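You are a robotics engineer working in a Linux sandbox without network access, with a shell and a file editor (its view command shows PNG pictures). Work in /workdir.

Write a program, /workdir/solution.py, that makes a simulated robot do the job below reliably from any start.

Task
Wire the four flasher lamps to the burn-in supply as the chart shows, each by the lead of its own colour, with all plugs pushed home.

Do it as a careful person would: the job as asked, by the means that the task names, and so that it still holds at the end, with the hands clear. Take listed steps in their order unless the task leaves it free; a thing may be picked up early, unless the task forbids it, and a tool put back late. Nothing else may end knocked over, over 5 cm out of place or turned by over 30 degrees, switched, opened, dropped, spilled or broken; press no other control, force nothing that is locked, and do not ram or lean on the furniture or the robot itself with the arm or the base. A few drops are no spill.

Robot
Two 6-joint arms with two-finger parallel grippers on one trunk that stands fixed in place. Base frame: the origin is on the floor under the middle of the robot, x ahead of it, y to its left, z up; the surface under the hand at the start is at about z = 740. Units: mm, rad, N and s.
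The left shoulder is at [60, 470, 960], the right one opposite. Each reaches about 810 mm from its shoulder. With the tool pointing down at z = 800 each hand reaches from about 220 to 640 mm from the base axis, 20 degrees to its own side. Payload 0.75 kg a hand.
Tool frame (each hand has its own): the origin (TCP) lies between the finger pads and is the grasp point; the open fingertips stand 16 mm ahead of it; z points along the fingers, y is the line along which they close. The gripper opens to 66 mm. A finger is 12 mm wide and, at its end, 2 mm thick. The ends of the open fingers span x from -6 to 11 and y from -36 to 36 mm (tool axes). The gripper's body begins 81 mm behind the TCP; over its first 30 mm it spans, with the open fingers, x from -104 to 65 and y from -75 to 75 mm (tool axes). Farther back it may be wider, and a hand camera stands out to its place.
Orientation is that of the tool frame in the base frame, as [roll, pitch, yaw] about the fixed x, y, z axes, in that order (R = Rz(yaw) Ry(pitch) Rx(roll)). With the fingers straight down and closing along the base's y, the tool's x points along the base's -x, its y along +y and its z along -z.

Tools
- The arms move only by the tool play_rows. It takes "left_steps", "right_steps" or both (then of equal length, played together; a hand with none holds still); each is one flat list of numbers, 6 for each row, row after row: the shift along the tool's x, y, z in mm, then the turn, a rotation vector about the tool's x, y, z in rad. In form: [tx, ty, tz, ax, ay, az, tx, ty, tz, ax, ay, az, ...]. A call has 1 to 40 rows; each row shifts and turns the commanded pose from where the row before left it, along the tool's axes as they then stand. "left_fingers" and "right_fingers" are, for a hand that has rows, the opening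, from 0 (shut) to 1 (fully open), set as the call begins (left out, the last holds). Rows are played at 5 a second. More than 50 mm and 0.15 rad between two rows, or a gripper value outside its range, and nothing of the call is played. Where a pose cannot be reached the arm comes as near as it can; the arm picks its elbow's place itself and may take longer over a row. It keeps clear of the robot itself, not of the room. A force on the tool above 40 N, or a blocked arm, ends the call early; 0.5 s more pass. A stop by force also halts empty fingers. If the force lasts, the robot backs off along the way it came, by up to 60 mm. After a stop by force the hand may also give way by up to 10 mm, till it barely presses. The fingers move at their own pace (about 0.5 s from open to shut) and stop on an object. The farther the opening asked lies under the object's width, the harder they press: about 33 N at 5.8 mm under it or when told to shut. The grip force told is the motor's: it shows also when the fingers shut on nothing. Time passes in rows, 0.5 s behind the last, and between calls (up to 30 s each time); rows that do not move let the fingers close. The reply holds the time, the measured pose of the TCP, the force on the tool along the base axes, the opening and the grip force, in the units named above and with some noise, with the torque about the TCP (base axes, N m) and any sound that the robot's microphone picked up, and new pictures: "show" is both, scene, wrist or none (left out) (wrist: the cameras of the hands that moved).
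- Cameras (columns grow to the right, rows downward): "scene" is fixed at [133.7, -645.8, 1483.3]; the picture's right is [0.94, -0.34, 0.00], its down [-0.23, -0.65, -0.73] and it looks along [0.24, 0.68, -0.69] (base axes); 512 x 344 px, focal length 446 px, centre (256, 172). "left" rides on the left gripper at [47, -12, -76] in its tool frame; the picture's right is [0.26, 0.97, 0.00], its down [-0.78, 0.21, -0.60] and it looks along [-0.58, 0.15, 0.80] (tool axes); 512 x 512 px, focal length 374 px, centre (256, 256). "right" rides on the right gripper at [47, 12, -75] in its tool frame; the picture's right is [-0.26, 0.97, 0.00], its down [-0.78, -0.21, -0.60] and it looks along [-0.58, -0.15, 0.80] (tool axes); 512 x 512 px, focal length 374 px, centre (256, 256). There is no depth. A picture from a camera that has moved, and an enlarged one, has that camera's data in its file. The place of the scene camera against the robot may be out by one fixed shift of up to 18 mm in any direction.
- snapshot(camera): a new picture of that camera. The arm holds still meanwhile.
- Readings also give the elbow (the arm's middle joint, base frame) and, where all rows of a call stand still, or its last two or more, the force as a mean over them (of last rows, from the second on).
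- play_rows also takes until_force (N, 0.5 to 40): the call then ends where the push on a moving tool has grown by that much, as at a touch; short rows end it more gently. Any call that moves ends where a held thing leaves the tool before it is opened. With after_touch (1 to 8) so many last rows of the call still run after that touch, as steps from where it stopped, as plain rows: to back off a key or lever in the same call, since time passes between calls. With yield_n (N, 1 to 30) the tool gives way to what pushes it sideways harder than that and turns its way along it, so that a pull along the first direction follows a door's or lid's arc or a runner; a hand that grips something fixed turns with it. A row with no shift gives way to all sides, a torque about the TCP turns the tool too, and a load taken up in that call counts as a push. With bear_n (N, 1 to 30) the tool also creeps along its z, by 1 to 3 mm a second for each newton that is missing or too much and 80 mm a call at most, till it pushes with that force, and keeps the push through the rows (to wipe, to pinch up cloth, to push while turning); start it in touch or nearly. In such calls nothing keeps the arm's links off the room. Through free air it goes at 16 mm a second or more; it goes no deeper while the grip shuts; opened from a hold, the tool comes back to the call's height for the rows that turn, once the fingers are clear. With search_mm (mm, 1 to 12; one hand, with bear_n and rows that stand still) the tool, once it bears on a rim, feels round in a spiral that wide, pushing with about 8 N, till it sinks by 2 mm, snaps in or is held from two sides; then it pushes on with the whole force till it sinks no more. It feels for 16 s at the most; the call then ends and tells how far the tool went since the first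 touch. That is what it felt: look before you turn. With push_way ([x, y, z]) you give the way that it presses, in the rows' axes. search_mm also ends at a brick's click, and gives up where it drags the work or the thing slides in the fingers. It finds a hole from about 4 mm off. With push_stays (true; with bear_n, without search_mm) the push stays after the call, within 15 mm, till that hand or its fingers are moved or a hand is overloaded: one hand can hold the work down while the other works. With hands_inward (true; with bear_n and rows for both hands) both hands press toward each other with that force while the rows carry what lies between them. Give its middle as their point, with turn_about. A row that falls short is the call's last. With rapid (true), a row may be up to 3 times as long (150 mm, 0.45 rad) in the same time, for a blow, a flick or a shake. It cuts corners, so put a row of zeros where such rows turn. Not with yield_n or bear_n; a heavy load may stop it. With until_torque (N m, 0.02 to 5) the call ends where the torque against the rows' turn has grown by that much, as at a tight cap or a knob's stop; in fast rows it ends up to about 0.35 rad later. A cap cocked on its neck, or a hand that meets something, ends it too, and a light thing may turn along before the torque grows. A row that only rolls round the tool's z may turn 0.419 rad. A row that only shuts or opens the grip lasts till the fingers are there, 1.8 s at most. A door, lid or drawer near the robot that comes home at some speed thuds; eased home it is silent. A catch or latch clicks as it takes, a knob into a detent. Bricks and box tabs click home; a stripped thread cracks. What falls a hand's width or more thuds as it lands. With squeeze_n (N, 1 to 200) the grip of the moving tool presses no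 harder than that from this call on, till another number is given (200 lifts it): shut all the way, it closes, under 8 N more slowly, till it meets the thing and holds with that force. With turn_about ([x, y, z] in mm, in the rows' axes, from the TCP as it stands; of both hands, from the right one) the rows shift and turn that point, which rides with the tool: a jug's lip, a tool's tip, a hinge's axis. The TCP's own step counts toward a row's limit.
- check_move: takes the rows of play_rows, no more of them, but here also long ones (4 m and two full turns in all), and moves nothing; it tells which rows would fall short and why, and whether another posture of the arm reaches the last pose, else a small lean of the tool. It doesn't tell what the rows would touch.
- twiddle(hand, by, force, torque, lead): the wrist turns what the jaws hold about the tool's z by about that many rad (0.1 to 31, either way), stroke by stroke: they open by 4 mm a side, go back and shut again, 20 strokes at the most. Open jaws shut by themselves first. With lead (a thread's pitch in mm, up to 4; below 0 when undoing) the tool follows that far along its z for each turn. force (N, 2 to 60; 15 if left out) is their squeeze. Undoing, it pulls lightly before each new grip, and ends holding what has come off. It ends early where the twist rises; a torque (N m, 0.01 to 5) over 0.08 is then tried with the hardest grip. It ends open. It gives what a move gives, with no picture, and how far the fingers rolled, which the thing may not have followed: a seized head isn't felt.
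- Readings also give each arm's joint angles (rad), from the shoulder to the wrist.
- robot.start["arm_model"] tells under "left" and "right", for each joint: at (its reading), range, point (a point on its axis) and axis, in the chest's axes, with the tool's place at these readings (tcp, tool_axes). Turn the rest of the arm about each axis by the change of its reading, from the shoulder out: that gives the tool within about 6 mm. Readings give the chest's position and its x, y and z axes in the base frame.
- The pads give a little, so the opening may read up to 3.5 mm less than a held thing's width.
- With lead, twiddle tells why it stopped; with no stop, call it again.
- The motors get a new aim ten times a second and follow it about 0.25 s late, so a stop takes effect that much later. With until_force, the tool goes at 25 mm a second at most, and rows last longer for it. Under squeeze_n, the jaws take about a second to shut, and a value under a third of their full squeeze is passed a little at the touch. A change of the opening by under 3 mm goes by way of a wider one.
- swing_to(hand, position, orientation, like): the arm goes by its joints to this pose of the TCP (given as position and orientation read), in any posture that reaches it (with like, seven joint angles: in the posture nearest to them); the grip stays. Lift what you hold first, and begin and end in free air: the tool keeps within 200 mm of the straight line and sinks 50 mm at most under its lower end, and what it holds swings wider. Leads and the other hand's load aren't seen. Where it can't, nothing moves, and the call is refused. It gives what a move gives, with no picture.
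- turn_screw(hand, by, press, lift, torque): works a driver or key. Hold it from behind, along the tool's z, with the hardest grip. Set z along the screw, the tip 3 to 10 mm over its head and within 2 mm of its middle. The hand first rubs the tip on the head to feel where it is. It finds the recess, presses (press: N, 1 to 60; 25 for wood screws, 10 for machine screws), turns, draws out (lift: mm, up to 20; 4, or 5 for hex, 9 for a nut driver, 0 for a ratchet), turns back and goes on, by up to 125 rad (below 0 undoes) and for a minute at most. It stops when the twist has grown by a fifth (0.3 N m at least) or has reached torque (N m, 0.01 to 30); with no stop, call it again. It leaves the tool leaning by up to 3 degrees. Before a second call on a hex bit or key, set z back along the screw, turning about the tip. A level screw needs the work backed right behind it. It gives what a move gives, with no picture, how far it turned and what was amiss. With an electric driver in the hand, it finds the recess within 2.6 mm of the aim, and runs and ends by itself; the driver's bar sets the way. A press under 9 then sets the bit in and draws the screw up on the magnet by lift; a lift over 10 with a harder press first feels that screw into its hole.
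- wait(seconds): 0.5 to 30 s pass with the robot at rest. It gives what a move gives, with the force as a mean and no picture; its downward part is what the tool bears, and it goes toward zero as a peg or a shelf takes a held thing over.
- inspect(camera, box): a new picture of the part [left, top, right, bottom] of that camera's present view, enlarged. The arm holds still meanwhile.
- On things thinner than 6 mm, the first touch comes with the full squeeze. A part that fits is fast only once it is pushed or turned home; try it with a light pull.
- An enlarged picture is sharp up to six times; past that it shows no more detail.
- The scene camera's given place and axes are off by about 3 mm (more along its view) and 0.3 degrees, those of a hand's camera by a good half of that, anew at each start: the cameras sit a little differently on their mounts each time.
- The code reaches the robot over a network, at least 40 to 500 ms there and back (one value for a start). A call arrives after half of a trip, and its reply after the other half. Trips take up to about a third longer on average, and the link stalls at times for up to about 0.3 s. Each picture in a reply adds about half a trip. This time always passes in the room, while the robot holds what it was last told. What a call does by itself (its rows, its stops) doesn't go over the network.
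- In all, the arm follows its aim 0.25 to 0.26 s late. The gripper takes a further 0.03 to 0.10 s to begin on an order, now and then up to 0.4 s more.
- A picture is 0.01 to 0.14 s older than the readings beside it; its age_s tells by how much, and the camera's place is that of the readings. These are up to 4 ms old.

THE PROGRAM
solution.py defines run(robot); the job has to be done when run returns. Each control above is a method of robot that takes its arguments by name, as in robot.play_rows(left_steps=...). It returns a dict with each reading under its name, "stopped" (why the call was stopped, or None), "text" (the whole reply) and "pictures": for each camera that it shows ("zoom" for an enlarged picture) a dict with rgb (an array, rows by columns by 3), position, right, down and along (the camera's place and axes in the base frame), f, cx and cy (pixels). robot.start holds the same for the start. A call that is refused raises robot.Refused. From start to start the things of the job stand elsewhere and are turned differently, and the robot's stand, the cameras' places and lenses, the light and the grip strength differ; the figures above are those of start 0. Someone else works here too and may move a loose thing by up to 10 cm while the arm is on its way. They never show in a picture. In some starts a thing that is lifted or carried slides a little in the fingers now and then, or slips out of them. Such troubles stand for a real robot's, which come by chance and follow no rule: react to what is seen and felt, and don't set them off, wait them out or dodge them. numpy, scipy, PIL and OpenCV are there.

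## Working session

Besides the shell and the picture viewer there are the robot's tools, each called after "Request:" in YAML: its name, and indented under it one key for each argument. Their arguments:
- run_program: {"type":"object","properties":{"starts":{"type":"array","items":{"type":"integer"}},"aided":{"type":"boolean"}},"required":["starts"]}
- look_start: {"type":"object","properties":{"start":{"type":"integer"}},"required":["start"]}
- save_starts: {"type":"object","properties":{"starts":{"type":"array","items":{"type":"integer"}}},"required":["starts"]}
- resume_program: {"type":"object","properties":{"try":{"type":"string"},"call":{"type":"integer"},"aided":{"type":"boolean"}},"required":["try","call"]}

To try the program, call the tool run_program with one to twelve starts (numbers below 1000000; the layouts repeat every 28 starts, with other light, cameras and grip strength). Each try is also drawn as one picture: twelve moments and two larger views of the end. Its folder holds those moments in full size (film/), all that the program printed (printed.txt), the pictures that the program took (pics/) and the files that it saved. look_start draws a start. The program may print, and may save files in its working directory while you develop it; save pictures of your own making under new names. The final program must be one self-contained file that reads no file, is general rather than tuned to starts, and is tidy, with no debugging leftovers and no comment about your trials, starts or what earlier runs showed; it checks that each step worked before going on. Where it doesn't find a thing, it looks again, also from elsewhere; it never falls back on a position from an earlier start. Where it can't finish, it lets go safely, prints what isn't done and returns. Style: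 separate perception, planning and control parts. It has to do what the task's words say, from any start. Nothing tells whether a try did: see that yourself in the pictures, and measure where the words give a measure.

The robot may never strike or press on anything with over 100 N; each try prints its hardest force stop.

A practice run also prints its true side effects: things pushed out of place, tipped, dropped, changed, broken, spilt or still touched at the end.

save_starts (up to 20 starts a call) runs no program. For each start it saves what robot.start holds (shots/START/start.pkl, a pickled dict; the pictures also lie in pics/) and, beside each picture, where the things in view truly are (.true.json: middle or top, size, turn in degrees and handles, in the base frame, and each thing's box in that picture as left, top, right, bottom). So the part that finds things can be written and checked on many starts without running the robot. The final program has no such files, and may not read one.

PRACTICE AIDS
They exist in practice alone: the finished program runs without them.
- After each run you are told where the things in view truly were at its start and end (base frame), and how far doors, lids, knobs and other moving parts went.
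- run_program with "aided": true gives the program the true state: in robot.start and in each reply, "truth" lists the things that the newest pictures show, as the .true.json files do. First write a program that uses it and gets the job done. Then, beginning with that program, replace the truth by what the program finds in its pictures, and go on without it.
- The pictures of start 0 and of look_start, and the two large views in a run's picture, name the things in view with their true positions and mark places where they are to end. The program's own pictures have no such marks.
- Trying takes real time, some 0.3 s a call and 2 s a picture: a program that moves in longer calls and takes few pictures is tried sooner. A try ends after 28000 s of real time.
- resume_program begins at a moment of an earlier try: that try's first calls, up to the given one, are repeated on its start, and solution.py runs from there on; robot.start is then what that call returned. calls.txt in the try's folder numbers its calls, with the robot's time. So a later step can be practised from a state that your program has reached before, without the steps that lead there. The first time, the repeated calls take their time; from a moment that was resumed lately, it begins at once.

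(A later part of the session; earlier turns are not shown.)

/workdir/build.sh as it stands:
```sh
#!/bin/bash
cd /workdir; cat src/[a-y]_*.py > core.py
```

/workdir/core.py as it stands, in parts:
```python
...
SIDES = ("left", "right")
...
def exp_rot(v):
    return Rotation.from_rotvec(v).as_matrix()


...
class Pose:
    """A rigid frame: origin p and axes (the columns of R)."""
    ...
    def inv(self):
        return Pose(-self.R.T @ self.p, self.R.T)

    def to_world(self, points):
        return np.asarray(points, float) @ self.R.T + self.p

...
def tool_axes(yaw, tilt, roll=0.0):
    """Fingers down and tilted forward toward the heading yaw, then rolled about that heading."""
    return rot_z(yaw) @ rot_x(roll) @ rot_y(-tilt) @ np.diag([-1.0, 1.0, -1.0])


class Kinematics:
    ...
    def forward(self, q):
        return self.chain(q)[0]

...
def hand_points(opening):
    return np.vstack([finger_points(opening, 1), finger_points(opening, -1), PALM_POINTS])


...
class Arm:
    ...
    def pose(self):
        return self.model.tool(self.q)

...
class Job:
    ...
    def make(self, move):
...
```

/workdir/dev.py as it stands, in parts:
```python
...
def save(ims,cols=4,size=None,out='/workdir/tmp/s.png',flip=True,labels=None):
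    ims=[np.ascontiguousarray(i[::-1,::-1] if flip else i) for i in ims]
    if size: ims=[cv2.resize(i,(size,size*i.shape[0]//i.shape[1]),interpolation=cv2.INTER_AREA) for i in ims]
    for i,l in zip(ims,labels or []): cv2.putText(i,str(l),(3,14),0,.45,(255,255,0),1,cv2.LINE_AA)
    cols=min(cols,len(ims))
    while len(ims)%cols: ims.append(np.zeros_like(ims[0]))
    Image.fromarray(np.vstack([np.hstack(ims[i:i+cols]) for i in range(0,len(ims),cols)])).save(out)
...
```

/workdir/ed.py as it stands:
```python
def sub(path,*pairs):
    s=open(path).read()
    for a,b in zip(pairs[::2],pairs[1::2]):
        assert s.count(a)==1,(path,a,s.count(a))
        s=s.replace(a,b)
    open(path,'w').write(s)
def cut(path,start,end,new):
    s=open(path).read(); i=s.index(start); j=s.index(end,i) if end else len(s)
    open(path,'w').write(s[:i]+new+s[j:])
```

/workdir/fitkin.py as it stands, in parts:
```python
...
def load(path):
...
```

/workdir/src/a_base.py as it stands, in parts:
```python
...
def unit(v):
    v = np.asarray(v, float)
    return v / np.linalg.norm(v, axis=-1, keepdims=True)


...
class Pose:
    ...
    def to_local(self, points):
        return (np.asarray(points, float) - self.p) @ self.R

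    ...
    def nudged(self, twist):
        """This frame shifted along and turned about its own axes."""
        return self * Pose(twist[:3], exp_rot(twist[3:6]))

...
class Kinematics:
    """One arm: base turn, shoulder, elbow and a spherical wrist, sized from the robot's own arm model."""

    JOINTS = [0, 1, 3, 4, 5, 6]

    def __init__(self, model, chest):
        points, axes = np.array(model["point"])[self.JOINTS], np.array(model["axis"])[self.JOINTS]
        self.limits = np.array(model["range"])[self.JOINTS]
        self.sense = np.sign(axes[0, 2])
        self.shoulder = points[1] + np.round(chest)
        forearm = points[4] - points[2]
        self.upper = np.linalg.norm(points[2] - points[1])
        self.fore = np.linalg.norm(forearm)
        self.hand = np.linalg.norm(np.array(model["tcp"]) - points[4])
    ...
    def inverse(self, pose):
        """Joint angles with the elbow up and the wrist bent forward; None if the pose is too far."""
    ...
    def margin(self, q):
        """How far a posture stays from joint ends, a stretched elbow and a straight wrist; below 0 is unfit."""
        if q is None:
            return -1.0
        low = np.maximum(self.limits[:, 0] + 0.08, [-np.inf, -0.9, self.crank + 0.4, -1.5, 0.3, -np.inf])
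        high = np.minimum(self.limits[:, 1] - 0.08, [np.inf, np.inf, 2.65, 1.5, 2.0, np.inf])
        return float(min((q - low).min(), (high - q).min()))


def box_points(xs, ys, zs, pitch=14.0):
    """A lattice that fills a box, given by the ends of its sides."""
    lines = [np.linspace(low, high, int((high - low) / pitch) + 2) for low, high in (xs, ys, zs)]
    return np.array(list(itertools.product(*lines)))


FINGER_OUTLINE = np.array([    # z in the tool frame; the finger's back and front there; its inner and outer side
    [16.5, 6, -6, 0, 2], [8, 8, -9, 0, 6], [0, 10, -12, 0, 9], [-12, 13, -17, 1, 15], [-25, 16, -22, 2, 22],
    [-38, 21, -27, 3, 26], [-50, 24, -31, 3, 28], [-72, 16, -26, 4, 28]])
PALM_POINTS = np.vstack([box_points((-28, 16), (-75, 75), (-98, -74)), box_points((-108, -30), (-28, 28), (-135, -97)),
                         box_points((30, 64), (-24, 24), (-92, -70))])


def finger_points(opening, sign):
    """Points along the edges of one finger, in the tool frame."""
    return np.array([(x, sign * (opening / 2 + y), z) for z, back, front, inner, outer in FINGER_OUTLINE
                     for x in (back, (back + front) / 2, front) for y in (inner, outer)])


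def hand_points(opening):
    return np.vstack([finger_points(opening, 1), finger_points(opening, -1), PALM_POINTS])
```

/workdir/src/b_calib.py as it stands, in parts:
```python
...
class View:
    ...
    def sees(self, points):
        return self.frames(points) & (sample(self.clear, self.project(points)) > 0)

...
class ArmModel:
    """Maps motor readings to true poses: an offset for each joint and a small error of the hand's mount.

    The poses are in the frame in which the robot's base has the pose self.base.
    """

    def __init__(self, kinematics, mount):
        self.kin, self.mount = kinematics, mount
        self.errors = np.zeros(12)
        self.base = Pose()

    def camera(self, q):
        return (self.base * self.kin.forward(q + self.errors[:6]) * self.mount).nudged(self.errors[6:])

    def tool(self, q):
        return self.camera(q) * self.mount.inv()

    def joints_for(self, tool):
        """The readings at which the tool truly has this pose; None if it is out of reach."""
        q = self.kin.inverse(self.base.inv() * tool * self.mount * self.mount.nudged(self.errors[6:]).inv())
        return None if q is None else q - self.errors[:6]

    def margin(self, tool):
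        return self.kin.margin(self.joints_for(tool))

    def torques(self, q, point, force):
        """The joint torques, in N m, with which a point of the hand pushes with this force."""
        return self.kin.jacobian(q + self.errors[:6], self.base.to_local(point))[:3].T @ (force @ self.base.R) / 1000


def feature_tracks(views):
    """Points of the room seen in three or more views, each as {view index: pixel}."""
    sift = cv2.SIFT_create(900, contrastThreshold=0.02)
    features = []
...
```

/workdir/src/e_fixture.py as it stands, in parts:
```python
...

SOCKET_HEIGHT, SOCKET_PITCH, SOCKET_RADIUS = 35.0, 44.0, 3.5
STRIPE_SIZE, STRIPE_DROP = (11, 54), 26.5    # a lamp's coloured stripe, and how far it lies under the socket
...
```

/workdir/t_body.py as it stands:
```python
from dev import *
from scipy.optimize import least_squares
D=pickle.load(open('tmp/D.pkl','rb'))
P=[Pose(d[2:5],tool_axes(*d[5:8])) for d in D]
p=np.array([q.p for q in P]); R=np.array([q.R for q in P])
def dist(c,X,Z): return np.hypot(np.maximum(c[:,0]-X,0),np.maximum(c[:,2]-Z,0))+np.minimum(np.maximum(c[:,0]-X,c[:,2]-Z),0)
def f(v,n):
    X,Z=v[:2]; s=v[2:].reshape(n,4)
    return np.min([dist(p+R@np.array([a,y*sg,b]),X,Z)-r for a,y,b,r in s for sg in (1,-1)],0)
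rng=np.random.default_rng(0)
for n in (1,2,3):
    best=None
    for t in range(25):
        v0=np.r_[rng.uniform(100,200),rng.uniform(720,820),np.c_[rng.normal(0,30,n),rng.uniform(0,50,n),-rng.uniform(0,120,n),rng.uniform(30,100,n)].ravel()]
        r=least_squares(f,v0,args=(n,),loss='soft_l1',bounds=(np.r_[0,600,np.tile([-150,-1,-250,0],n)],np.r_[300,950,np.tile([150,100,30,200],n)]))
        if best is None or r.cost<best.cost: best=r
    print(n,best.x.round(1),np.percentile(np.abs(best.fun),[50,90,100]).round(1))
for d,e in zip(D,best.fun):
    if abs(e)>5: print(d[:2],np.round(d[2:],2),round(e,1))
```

View /workdir/tmp/s.png

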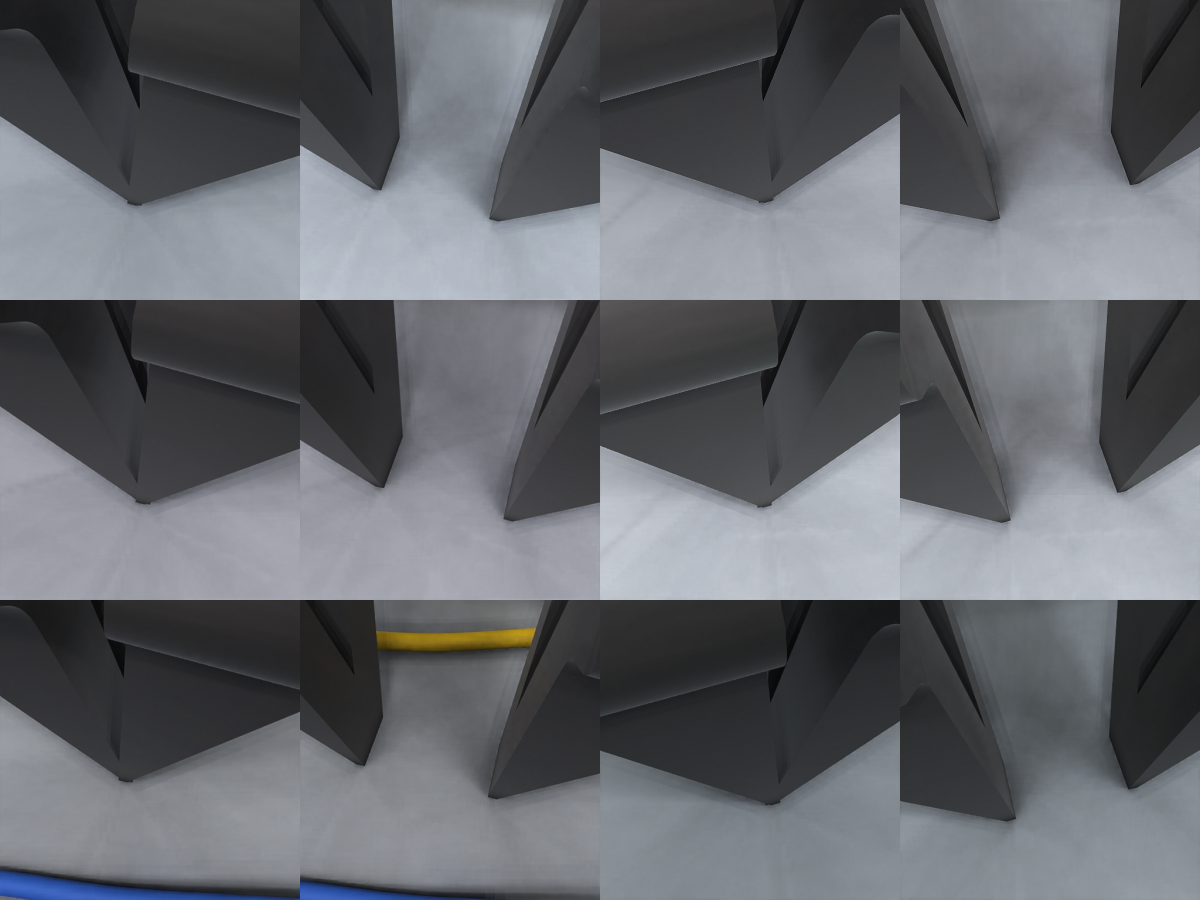

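```bash
cd /workdir; cat > t_mount.py <<'E'
from dev import *
import glob,re
for d in sorted(glob.glob('runs/019_start*')):
    st,rest,_=pickle.load(open(sorted(glob.glob(d+'/ck_*.pkl'))[0],'rb'))
    Y={'left':[], 'right':[]}; H={'left':[], 'right':[]}; side=None; first=False
    for l in open(d+'/log.txt'):
        if l.startswith('MOVE'): side='left' if "'left'" in l else 'right'; first=True
        if l.startswith('sight') and first:
            v=[float(x) for x in re.findall(r'-?\d+\.?\d*',l)]; Y[side].append(v[1:7]); first=False
        if l.startswith('hover 0.9') or l.startswith('hover 1.0'):
            v=[float(x) for x in re.findall(r'-?\d+\.?\d*',l)]; H[side].append(v[4])
    for s in SIDES:
        m=st[s]['model']; e=m.mount*Pose(m.errors[6:9],exp_rot(m.errors[9:]))*m.mount.inv()
        if Y[s]: print(d[9:],s[0],'pred shift of tip',-(e.to_world([0,0,12.5])-[0,0,12.5]).round(1),'seen',np.median(Y[s],0)[[1,5]],len(Y[s]),'plug z',np.median(H[s]).round(1))
E
python t_mount.py
```

```text
start1 l pred shift of tip [-1.5  0.5  0.9] seen [ 0.  -0.1] 3 plug z 5.1
start1 r pred shift of tip [-2.2  2.5 -2.4] seen [ 2.1 -0.1] 5 plug z 4.9
start11 l pred shift of tip [ 1.1 -0.5 -0.8] seen [-0.6 -0.4] 5 plug z 5.0
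start11 r pred shift of tip [ 1.3 -0.6 -2.7] seen [-0.15 -0.35] 4 plug z 4.9
start12 l pred shift of tip [-2.6  1.2  1.8] seen [ 0.55 -0.25] 4 plug z 5.0
start12 r pred shift of tip [ 1.1 -2.6 -1.6] seen [-1.5  0.4] 4 plug z 5.0
start14 l pred shift of tip [ 2.2 -0.2  0.2] seen [-2.   -0.85] 4 plug z 5.2
start14 r pred shift of tip [ 0.9 -0.3  0.8] seen [0.65 0.5 ] 6 plug z 4.9
start16 l pred shift of tip [-2.3  1.3  1.6] seen [1.7 0.7] 5 plug z 5.0
start16 r pred shift of tip [ 1.3 -2.2  1.6] seen [-2.1 -0.4] 3 plug z 5.3
start18 l pred shift of tip [-2.2 -0.3  3.3] seen [-1.15 -0.1 ] 10 plug z 5.1
start18 r pred shift of tip [ 2.5 -0.8 -1. ] seen [-0.9 -1.7] 1 plug z 4.9
start2 l pred shift of tip [-1.8  3.1  1.3] seen [2.3 0.5] 6 plug z 5.8
start2 r pred shift of tip [-1.7 -1.5  0.6] seen [0.2  0.45] 2 plug z 6.9
start21 l pred shift of tip [ 0.7 -1.1 -1.3] seen [-1.4 -0.2] 3 plug z 5.3
start21 r pred shift of tip [ 0.9  1.7 -0. ] seen [ 1.5 -0.1] 5 plug z 5.1
start5 l pred shift of tip [ 0.8 -1.4 -0.2] seen [-2.3 -0.7] 5 plug z 5.2
start5 r pred shift of tip [-2.4  2.1  0.6] seen [1.25 1.  ] 4 plug z 4.9
start9 l pred shift of tip [-0.4 -2.1 -2.7] seen [-3.4 -1.7] 3 plug z 5.7
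start9 r pred shift of tip [ 1.5 -2.  -2.1] seen [-1.   0.3] 5 plug z 5.4
```

```bash
cd /workdir; grep -h -B9 "^STOP.*" runs/019_start{11,18}/log.txt | grep -v "^tasks\|^overlaps\|^==\|PRINT" | cut -c1-120 | head -50; cat runs/019_*/log.txt | grep -A2 "push 13" | grep -A1 -B1 "push -5" | grep -v "^--" | python -c "
import sys,re,numpy as np
L=[[float(x) for x in re.findall(r'-?\d+\.?\d*',l)] for l in sys.stdin]
a=np.array([L[i-1][1:5]+L[i][1:5]+L[i+1][1:5] for i in range(len(L)) if L[i][0]==-5 and len(L[i+1])>=5])
np.set_printoptions(precision=1,suppress=True,linewidth=150)
print(len(a)); print(np.percentile(a,[0,5,25,50,75,95,100],axis=0)); print(np.sort(a[:,0]-a[:,4])[-12:])"; cat runs/019_*/log.txt | grep snap | awk '{print $2}' | sort | uniq -c; grep -h "^seated" runs/019_*/log.txt | head -12
```

```text
MOVE yellow [-127.3  -47.4    6. ] ('yellow', 'body', 'left') 9.6 -> supply cost 10.1
hover 0.76 [ 0.6  0.1 -0.1] 5.77 [ 19.2 -15.5  -2.6]
grip [ 1.  -0.4  0.3] 11.4
sight 0.67 [ 0.5  0.8 -0.3] [  0.3 -20.8   1.9] hole [ 0.  -0.6  0.3] roll -0.1
   before [-1.7 -0.4 -0.6]
   push 2 [-1.4 -2.  -1.7] -13 
   push 6 [-0.7 -3.5 -1.5] -6 
   push 10 [20.4 11.1  3.5] -13 
   !! 209 {'stopped in row 6 (left hand)': 'the force on the tool passed its limit at 40 N (the readings are from after 
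STOP [-10.3  77.9  55.1] [-33.6  19.3   5.5] 11.1
--
   push 6 [ 2.3 -0.6 -0.7] -9 
   push 10 [ 3.1 -0.1 -1.3] -16 
   push 13 [ 4.1 -0.7 -3. ] -20 
   push 17 [ 6.3 -1.  -3.5] -24 
   push 21 [16.2 -0.7  1.3] -24 snap
   push 13 [16.7 -0.6  1. ] -24 
   push -5 [15.2 -0.2  0. ] 5 
   push 0 [14.1 -0.5 -0. ] -4 
   !! 124 {'stopped in row 5 (left hand)': 'the force on the tool passed its limit at 40 N (the readings are from after 
STOP [-20.9  68.   53.1] [-2.8  2.4  1.1] 11.5
88
[[  3.9  -2.5  -1.1 -27.    3.6  -1.8  -0.8   3.    3.6  -1.7  -0.9  -6. ]
 [  7.   -1.4  -0.5 -25.    6.4  -1.5  -0.2   5.    6.4  -1.3  -0.2  -5. ]
 [  8.1  -0.6  -0.1 -22.    7.6  -0.5   0.2   7.    7.6  -0.5   0.2  -3. ]
 [  8.6   0.1   0.3 -21.    8.1   0.1   0.5   8.    8.1   0.    0.5  -1. ]
 [  9.3   0.8   0.6 -19.    8.6   0.5   0.9   9.    8.6   0.5   0.9   0. ]
 [ 10.4   1.6   2.2 -17.4   9.7   1.5   2.2  11.6   9.6   1.4   2.6   2. ]
 [ 16.7   3.    3.3 -17.   15.2   2.2   3.1  13.   14.1   2.1   3.1   4. ]]
[1.  1.  1.  1.  1.1 1.2 1.3 1.4 1.5 1.5 1.6 1.7]
     31 10
     50 13
      6 17
      1 21
seated yellow supply [-1.3  0.9 -0.1] 0.91
seated yellow supply [-0.3  0.3  0.1] 1.0
seated yellow supply [ 0.1  0.8 -0.2] 0.98
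seated yellow supply [-0.8 -0.8  0.8] 1.0
seated yellow supply [ 0.3 -1.1  0.3] 1.0
seated yellow supply [-2.3 -1.3 -2.1] 1.0
seated yellow supply [ 0.7 -2.2 -1.9] 0.79
seated yellow supply [-0.6  0.7 -1.7] 1.0
seated yellow supply [-0.9 -1.  -1.4] 0.89
seated yellow supply [-3.3 -0.1 -0.3] 1.0
```

```bash
cd /workdir
python - <<'E'
from dev import *
ims=[]
for s,k in ((14,27),(18,31),(5,29)):
    views,sockets,pl=pickle.load(open(f'runs/019_start{s}/k{k:03d}_table.pkl','rb'))
    for v in views[:2]:
        im=v.rgb.copy(); im[v.clear==0]//=2; print(v.pose.p)
        ims.append(np.rot90(im,1 if v.side=='left' else -1).copy())
save([ims[i] for i in (0,2,4,1,3,5)],3,flip=False)
E
cat runs/019_*/log.txt | grep -A2 "before" | grep -v "^--" | python -c "
import sys,re,numpy as np
L=[[float(x) for x in re.findall(r'-?\d+\.?\d*',l)] for l in sys.stdin]
a=np.array([[L[i][0],L[i+1][1],L[i+2][1]] for i in range(0,len(L)-2,3)]); print(len(a)); print(np.sort(a,0)[:6].T, np.median(a,0))"
```

```text
[-212.49  309.51  407.35]
[-217.86 -316.62  408.76]
[-205.2   214.43  409.65]
[-211.92 -412.76  416.16]
[-158.44  270.94  416.38]
[-160.73 -379.26  405.55]
93
[[-4.2 -4.  -3.8 -3.8 -3.8 -3.8]
 [-3.7 -1.4 -1.1 -1.1 -0.8 -0.5]
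 [-3.5 -0.9 -0.7 -0.4 -0.1  0.3]] [-2.5  1.3  3. ]
```

View /workdir/tmp/s.png

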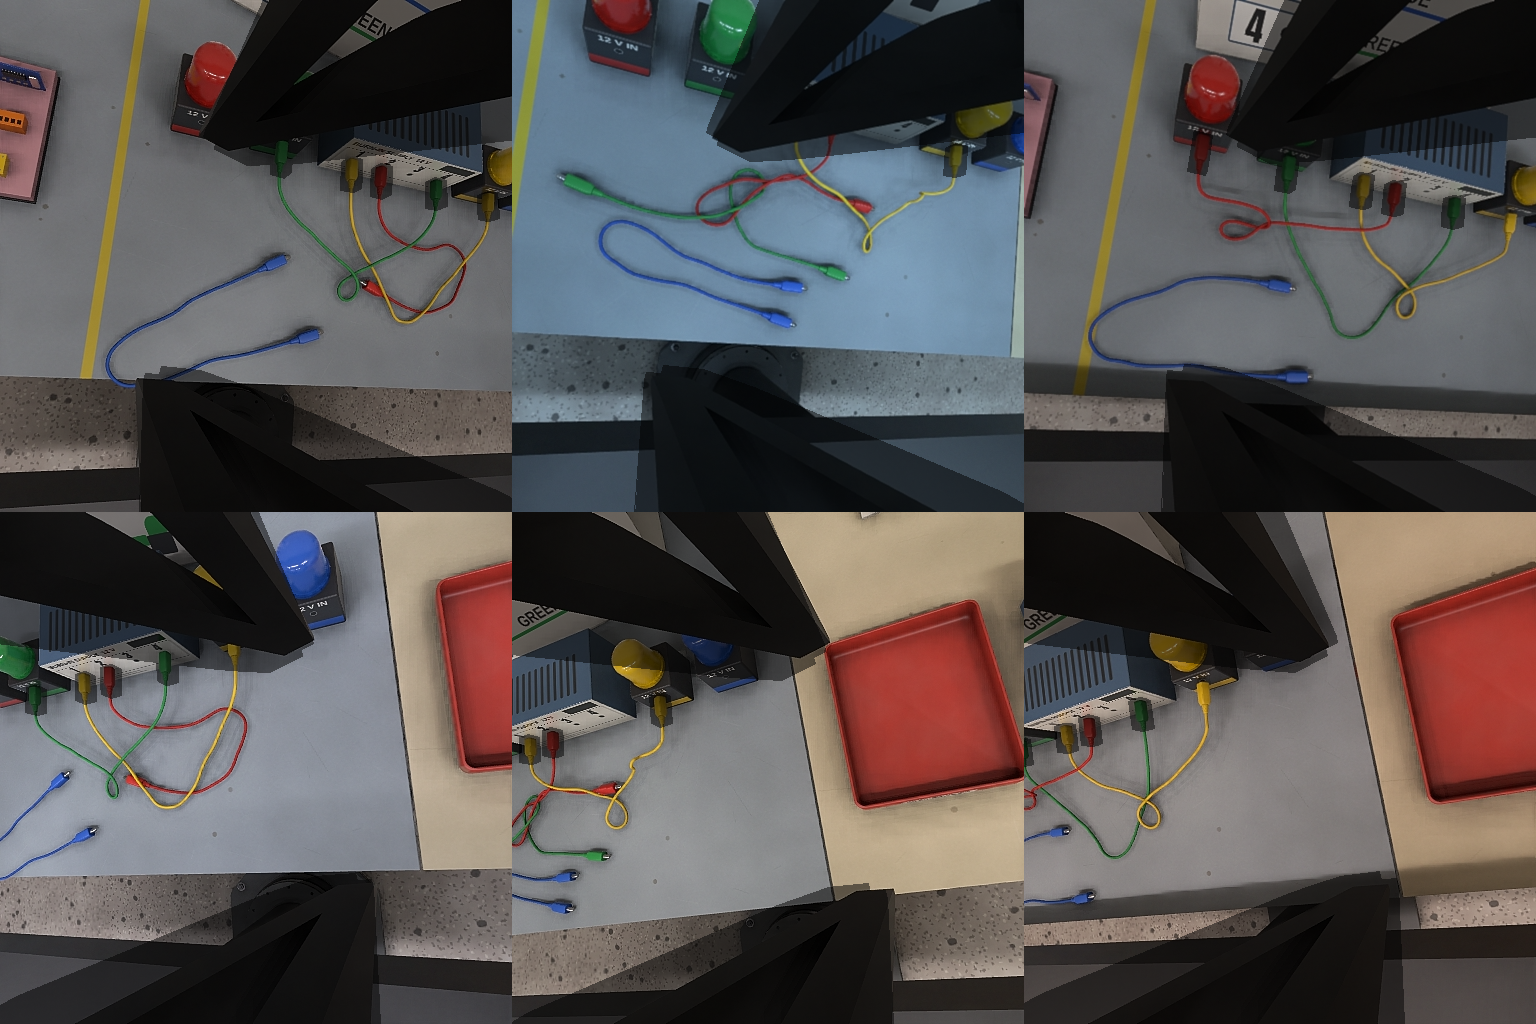

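```bash
cd /workdir; cat > t_body.py <<'E'
from dev import *
from scipy.optimize import least_squares
D=pickle.load(open('tmp/D.pkl','rb'))
P=[Pose(d[2:5],tool_axes(*d[5:8])) for d in D]
p=np.array([q.p for q in P]); R=np.array([q.R for q in P])
# a bar along y at (X,Z), against spheres on the hand
def f(v,n):
    X,Z=v[:2]; s=v[2:].reshape(n,4)
    return np.min([np.hypot(*((p+R@np.array([a,y*sg,b]))[:,[0,2]]-[X,Z]).T)-r for a,y,b,r in s for sg in (1,-1)],0)
def g(v):   # capsule from TCP-a to TCP-b, bar
    X,Z,r,x0,z0,x1,z1,r1=v; t=np.linspace(0,1,40)[:,None]
    pts=p[:,None]+np.einsum('nij,kj->nki',R,np.array([x0,0,z0])*(1-t)+np.array([x1,0,z1])*t)
    return (np.hypot(pts[...,0]-X,pts[...,2]-Z)-(r*(1-t)+r1*t).T).min(1)
rng=np.random.default_rng(0)
best=None
for t in range(20):
    r=least_squares(g,[rng.uniform(100,170),rng.uniform(760,850),80,0,-20,0,-150,90],loss='soft_l1')
    if best is None or r.cost<best.cost: best=r
print(best.x.round(1),np.percentile(best.fun,[0,5,50,95,100]).round(1))
for n in (1,2,3):
    best=None
    for t in range(25):
        v0=np.r_[rng.uniform(100,170),rng.uniform(760,850),np.c_[rng.normal(0,30,n),rng.uniform(0,50,n),-rng.uniform(0,120,n),rng.uniform(50,100,n)].ravel()]
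        r=least_squares(f,v0,args=(n,),loss='soft_l1',bounds=(np.r_[0,600,np.tile([-150,-1,-250,0],n)],np.r_[300,950,np.tile([150,100,30,300],n)]))
        if best is None or r.cost<best.cost: best=r
    print(n,best.x.round(1),np.percentile(best.fun,[0,5,50,95,100]).round(1))
E
python t_body.py
```

```text
[ 214.8  836.    27.   -10.2  -51.9  -67.3 -307.7   83.5] [-18.1  -7.2   0.1   5.2   8.9]
1 [234.  824.8  -7.4  18.3 -43.2  28.8] [-8.  -5.  -0.1  8.4 21.6]
2 [218.7 796.4  -2.5   9.6 -13.2  26.8  -5.1  14.9 -73.2  32.4] [-8.9 -4.7  0.1  4.6  8.8]
3 [211.3 820.6  -4.   31.4 -77.   11.9  -5.2   7.5 -40.3  29.3  16.5   0.  -76.4  10.7] [-9.3 -4.3 -0.   2.8  6.4]
```

```bash
cd /workdir; cat > t_body3.py <<'E'
from dev import *
from scipy.optimize import least_squares
D=pickle.load(open('tmp/D.pkl','rb'))
P=[Pose(d[2:5],tool_axes(*d[5:8])) for d in D]
p=np.array([q.p for q in P]); R=np.array([q.R for q in P])
rng=np.random.default_rng(0)
def fit(name,make,v0,spread):
    best=None
    def f(v):
        pts=p[:,None]+np.einsum('nij,kj->nki',R,make(v[3:]))
        return np.hypot(pts[...,0]-v[0],pts[...,2]-v[1]).min(1)-v[2]
    for t in range(12):
        r=least_squares(f,np.r_[rng.uniform(120,220),rng.uniform(760,840),40,v0+rng.normal(0,spread,len(v0))],loss='soft_l1')
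        if best is None or r.cost<best.cost: best=r
    print(name,best.x.round(1),np.percentile(best.fun,[0,5,50,95,100]).round(1))
fit('hand66',lambda v:hand_points(66),np.zeros(0),0)
fit('hand20',lambda v:hand_points(20),np.zeros(0),0)
fit('box',lambda v:np.array([(x,y,z) for x in v[:2] for y in (v[2],-v[2]) for z in np.linspace(v[3],v[4],9)]),np.array([-10,10,15,-10,-100.]),8)
fit('axis',lambda v:np.array([(v[0],0,z) for z in np.linspace(v[1],v[2],15)]),np.array([-5,-10,-100.]),8)
E
python t_body3.py
```

```text
hand66 [173.1 823.7   4. ] [-3.7 -2.7  0.   4.3  6.6]
hand20 [200.2 824.5   2.8] [-2.5 -2.1 -0.   3.2  7.3]
box [ 237.6  831.5    5.3  -31.    -7.    10.   -17.1 -148.1] [-4.2 -2.9  0.   3.1 10.3]
axis [215.5 839.9  33.7 -17.4 -61.6 -92.7] [-17.4  -7.1   0.1   5.4   9.3]
```

```bash
cd /workdir; cp -r src tmp/src_ctx3; python - <<'E'
from ed import *
sub('src/a_base.py',
"    [16.5, 6, -6, 0, 2], [8, 8, -9, 0, 6], [0, 10, -12, 0, 9],","    [16, 9, -6, 0, 2], [8, 10, -9, 0, 6], [0, 11, -12, 0, 9],",
"def finger_points(opening, sign):",'''FINGERTIP = np.array([[-6, 0, 14.2], [9.5, 0, 14.2]])    # the corners with which a finger meets the table


def finger_points(opening, sign):''',
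'''        return float(min((q - low).min(), (high - q).min()))
''','''        return float(min((q - low).min(), (high - q).min()))

    def frame_gap(self, q):
        """How far the hand stays from the robot's own frame."""
        beyond = self.forward(q).to_world(SHUT_HAND)[:, ::2] - self.FRAME_EDGE
        return float(np.linalg.norm(np.maximum(beyond, 0), axis=1).min())
''',
"    JOINTS = [0, 1, 3, 4, 5, 6]\n","    JOINTS = [0, 1, 3, 4, 5, 6]\n    FRAME_EDGE = (200.0, 825.0)    # the robot's frame fills the room behind this x and under this z\n",
'''    return np.vstack([finger_points(opening, 1), finger_points(opening, -1), PALM_POINTS])
''','''    return np.vstack([finger_points(opening, 1), finger_points(opening, -1), PALM_POINTS])


SHUT_HAND = hand_points(20)
''')
sub('src/a_base.py',"(30, 64), (-24, 24), (-92, -70))])\n\n\nFINGERTIP","(30, 64), (-24, 24), (-92, -70))])\nFINGERTIP")
cut('src/b_calib.py','    def camera(self, q):','    def torques(','''    def tool(self, q):
        return self.base * self.kin.forward(q + self.errors[:6])

    def camera(self, q):
        return (self.tool(q) * self.mount).nudged(self.errors[6:])

    def joints_for(self, tool):
        """The readings at which the tool truly has this pose; None if it is out of reach."""
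        q = self.kin.inverse(self.base.inv() * tool)
        return None if q is None else q - self.errors[:6]

    def margin(self, tool):
        """The posture's margin for this pose, with each 60 mm that the hand has to spare at the frame as a rad."""
        q = self.joints_for(tool)
        margin = self.kin.margin(q)
        near_frame = margin > 0 and self.base.to_local(tool.p)[0] < self.kin.FRAME_EDGE[0] + 130
        return min(margin, (self.kin.frame_gap(q) - 6) / 60) if near_frame else margin

''')
sub('src/b_calib.py',"a small error of the hand's mount","a small error of the camera's mount")
sub('src/e_fixture.py',"= 35.0, 44.0, 3.5","= 36.0, 44.0, 3.5")
E
./build.sh; cat > t_body4.py <<'E'
from dev import *
D=pickle.load(open('tmp/D.pkl','rb')); st,rest,_=pickle.load(open('runs/019_start5/ck_28.pkl','rb'))
g=[]
for d in D:
    P=Pose(d[2:5],tool_axes(*d[5:8])); b=P.to_world(SHUT_HAND)[:,::2]-(200,825); g.append(np.linalg.norm(np.maximum(b,0),axis=1).min())
print(np.percentile(g,[0,5,25,50,75,95,99,100]))
import copy
for s,k in ((14,27),(18,31),(16,1),(11,1)):
    views,sockets,pl=pickle.load(open(f'runs/019_start{s}/k{k:03d}_table.pkl','rb'))
    bay=box_points((-245,-15),(-300,300),(10,10),20.)[::2]
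    print(s,pl.models['left'].base.p,[v.sees(bay).mean().round(2) for v in views[:2]])
    for side,v in zip(SIDES,views):
        m=pl.models[side]; sg=1 if side=='left' else -1; res=[]; v=copy.copy(v)
        for yaw,tilt,roll,dist,ty in itertools.product(np.linspace(-2,2,17),(-.6,-.4,-.2,0,.2),(-.4,-.2,0,.2,.4),(300,360),(0,70)):
            ax=tool_axes(sg*yaw,tilt,sg*roll); pose=Pose(np.array([-125,sg*ty,0])-ax@m.mount.to_world([0,0,dist]),ax)
            if m.margin(pose)>.1 and sg*m.base.to_local(pose.p)[1]>-30:
                v.pose=pose*m.mount; steep=unit(v.pose.p-bay)[:,2]
                res.append(((v.sees(bay)*steep**4).mean(),v.sees(bay).mean(),yaw,tilt,roll,dist,ty,*v.pose.p,*m.base.to_local(pose.p)))
        for r in sorted(res)[::-1][:3]: print('  ',side[0],np.round(r,2))
E
python t_body4.py
```

```text
[0.   0.   0.   0.   0.   1.93 3.99 4.  ]
14 [-528.87   -4.58 -745.99] [np.float64(0.84), np.float64(0.87)]
   l [   0.54    0.78    1.75   -0.6    -0.2   360.      0.   -140.11  -10.96  359.52  394.27   -7.86 1015.3 ]
   l [   0.52    0.74    1.75   -0.6    -0.2   360.     70.   -140.11   59.04  359.52  394.03   62.14 1015.42]
   l [   0.52    0.78    1.75   -0.6     0.    360.      0.    -69.5     1.83  355.69  447.12    1.9  1012.26]
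   r [   0.55    0.79    1.75   -0.6    -0.2   360.      0.   -140.3    10.68  359.52  393.36   17.59 1015.65]
   r [   0.53    0.75    1.75   -0.6    -0.2   360.     70.   -140.3   -59.32  359.52  393.59  -52.41 1015.52]
   r [   0.52    0.72    1.5    -0.6    -0.2   360.      0.   -142.47    6.57  359.52  390.36   14.58 1015.64]
18 [-521.78 -105.66 -744.24] [np.float64(0.93), np.float64(0.7)]
   l [   0.55    0.8     1.75   -0.6    -0.2   360.      0.   -140.25  -10.57  359.52  386.71   89.82 1015.  ]
   l [   0.53    0.75    1.75   -0.6    -0.2   360.     70.   -140.25   59.43  359.52  386.32  159.82 1015.26]
   l [   0.53    0.77    2.     -0.6    -0.2   360.      0.   -137.16  -14.01  359.52  390.56   87.92 1015.  ]
   r [   0.49    0.75    2.     -0.6     0.    360.     70.    -71.55  -86.2   355.64  441.11   26.02 1010.84]
   r [   0.42    0.67    1.25   -0.6    -0.4   360.     70.   -210.42  -90.47  349.12  333.14   24.17 1006.91]
   r [   0.41    0.8     2.     -0.6     0.2   360.     70.     -8.31 -115.15  337.56  488.58    4.67  996.72]
16 [-471.11  -51.43 -745.48] [np.float64(0.95), np.float64(0.83)]
   l [   0.55    0.79    1.75   -0.6    -0.2   360.      0.   -140.15  -11.16  359.51  337.5    41.42 1016.51]
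   l [   0.53    0.75    1.75   -0.6    -0.2   360.     70.   -140.15   58.84  359.51  337.4   111.42 1016.2 ]
   l [   0.53    0.79    1.75   -0.6     0.    360.      0.    -69.54    1.63  355.7   390.72   51.12 1013.26]
   r [   0.53    0.75    1.75   -0.6    -0.2   360.     70.   -140.17  -59.06  359.51  338.3     0.01 1015.63]
   r [   0.52    0.72    1.5    -0.6    -0.2   360.     70.   -142.41  -63.15  359.51  335.17   -2.35 1015.64]
   r [   0.52    0.76    1.75   -0.6     0.    360.     70.    -69.56  -71.85  355.7   391.32   -9.54 1012.3 ]
11 [-525.9    43.76 -747.07] [np.float64(0.75), np.float64(0.98)]
   l [   0.53    0.75    1.75   -0.6    -0.2   360.     70.   -139.16   59.23  359.56  393.1    11.93 1018.03]
   l [   0.52    0.72    1.5    -0.6    -0.2   360.     70.   -141.38   63.07  359.56  389.81   14.28 1018.03]
   l [   0.51    0.76    1.75   -0.6     0.    360.     70.    -68.56   72.02  355.54  446.23   21.76 1014.66]
   r [   0.54    0.79    1.75   -0.6    -0.2   360.      0.   -141.1    11.15  359.47  391.79  -29.84 1017.04]
   r [   0.53    0.77    2.     -0.6    -0.2   360.      0.   -137.84   14.78  359.47  395.54  -27.98 1017.05]
   r [   0.53    0.75    1.75   -0.6    -0.2   360.     70.   -141.1   -58.85  359.47  392.05  -99.84 1016.94]
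```

```bash
cd /workdir; python - <<'E'
from ed import *
sub('t_body4.py',"np.linspace(-2,2,17),(-.6,-.4,-.2,0,.2),(-.4,-.2,0,.2,.4),(300,360),(0,70))","np.linspace(-1.75,.25,9),(-.6,-.4,-.2,0,.2),(-.4,-.2,0,.2,.4),(300,360),(-50,0,70))",
"print(np.percentile(g,[0,5,25,50,75,95,99,100]))","""sh=[]
for d in D:
    P=Pose(d[2:5],tool_axes(*d[5:8])); s=-20
    while np.linalg.norm(np.maximum(P.to_world(SHUT_HAND)[:,::2]+[s,0]-(200,825),0),axis=1).min()<5: s+=1
    sh.append(s)
sh=np.array(sh); z=np.array([d[4] for d in D])
for z0 in (755,810): print(np.percentile(sh[z==z0],[0,5,25,50,75,95,99,100]))""","[::-1][:3]","[::-1][:2]")
E
python t_body4.py
```

```text
[ 9.   10.   29.   31.   35.   44.   49.36 55.  ]
[ 2.   6.   9.  14.  23.  31.2 72.  72. ]
14 [-528.87   -4.58 -745.99] [np.float64(0.84), np.float64(0.87)]
   l [   0.46    0.75   -1.75   -0.4     0.    360.     70.   -165.05  157.13  346.99  373.12  143.36 1005.19]
   l [   0.42    0.9    -1.5    -0.2    -0.2   360.     70.   -124.73  216.35  328.91  401.87  187.36  991.2 ]
   r [   0.46    0.75   -1.75   -0.4     0.    360.     70.   -164.97 -156.81  347.08  375.29 -136.38 1004.94]
   r [   0.42    0.9    -1.5    -0.2    -0.2   360.     70.   -124.55 -216.09  329.02  403.99 -180.42  990.32]
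18 [-521.78 -105.66 -744.24] [np.float64(0.93), np.float64(0.7)]
   l [   0.51    0.73   -1.75   -0.6     0.    360.     70.   -177.63   87.34  355.71  356.56  193.61 1012.37]
   l [   0.49    0.77   -1.75   -0.4    -0.2   360.     70.    -96.13  144.24  351.08  417.32  236.66 1007.91]
   r [   0.4     0.91   -1.5    -0.2     0.    360.     70.   -190.49 -211.13  324.64  345.35  -76.4   985.2 ]
   r [   0.4     0.77   -1.75   -0.4     0.2   360.     70.   -232.31 -168.72  329.15  315.37  -45.61  989.22]
16 [-471.11  -51.43 -745.48] [np.float64(0.95), np.float64(0.83)]
   l [   0.49    0.77   -1.75   -0.4    -0.2   360.     70.    -96.04  144.82  350.95  367.    189.77 1008.05]
   l [   0.49    0.81   -1.5    -0.4     0.    360.     70.   -185.3   144.71  346.96  298.28  189.21 1004.69]
   r [   0.42    0.91   -1.5    -0.2    -0.2   360.     70.   -124.67 -216.33  328.92  343.14 -128.77  990.97]
   r [   0.41    0.87   -1.25   -0.2    -0.2   360.     70.   -160.89 -211.86  328.92  314.77 -124.46  990.95]
11 [-525.9    43.76 -747.07] [np.float64(0.75), np.float64(0.98)]
   l [   0.41    0.86   -1.25   -0.2    -0.2   360.     70.   -161.84  211.49  328.97  368.61  137.58  992.7 ]
   l [   0.41    0.8    -1.5    -0.4     0.2   360.     70.   -253.94  139.6   328.83  301.6    84.52  993.02]
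   r [   0.49    0.8    -1.5    -0.4     0.    360.     70.   -184.37 -144.62  347.14  354.75 -175.75 1006.01]
   r [   0.47    0.77   -1.75   -0.4     0.    360.     70.   -164.07 -156.99  347.14  371.52 -185.34 1005.99]
```

```bash
cd /workdir; cat > t_body5.py <<'E'
from dev import *
D=pickle.load(open('tmp/D.pkl','rb'))
P=[Pose(d[2:5],tool_axes(*d[5:8])) for d in D]
for op in (66,44,20):
    W=np.array([p.to_world(hand_points(op)) for p in P])
    out=[]
    for Z in range(780,860,3):
      for r in (0.1,5,10,20):
        dz=np.maximum(W[...,2]-Z,0); need=np.where(dz<r,W[...,0]-np.sqrt(np.maximum(r*r-dz*dz,0)),1e3).min(1)   # X of the box that just touches
        need=np.minimum(need,300); X=np.median(need); out.append((np.mean(np.minimum(np.abs(need-X),25)),Z,r,X,*np.percentile(need-X,[0,5,25,75,95,100])))
    for o in sorted(out)[:2]: print(op,np.round(o,1))
E
python t_body5.py
```

```text
66 [  3.3 819.    5.  171.3 -19.2  -7.5  -1.7   2.3   8.2  21.4]
66 [  3.4 819.   10.  165.9 -40.2 -13.2  -2.2   1.2   5.6  16.8]
44 [  5.2 846.    0.1 171.6 -60.5 -15.6  -4.5   2.8   8.   11.1]
44 [  5.4 840.    0.1 172.8 -55.4 -16.1  -4.7   2.9  10.5  13.6]
20 [  7.3 852.    0.1 171.2 -66.2 -23.6  -4.6   3.3  16.8  23. ]
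20 [  7.3 846.    0.1 172.  -60.8 -16.   -4.7   4.8  18.3  22.2]
```

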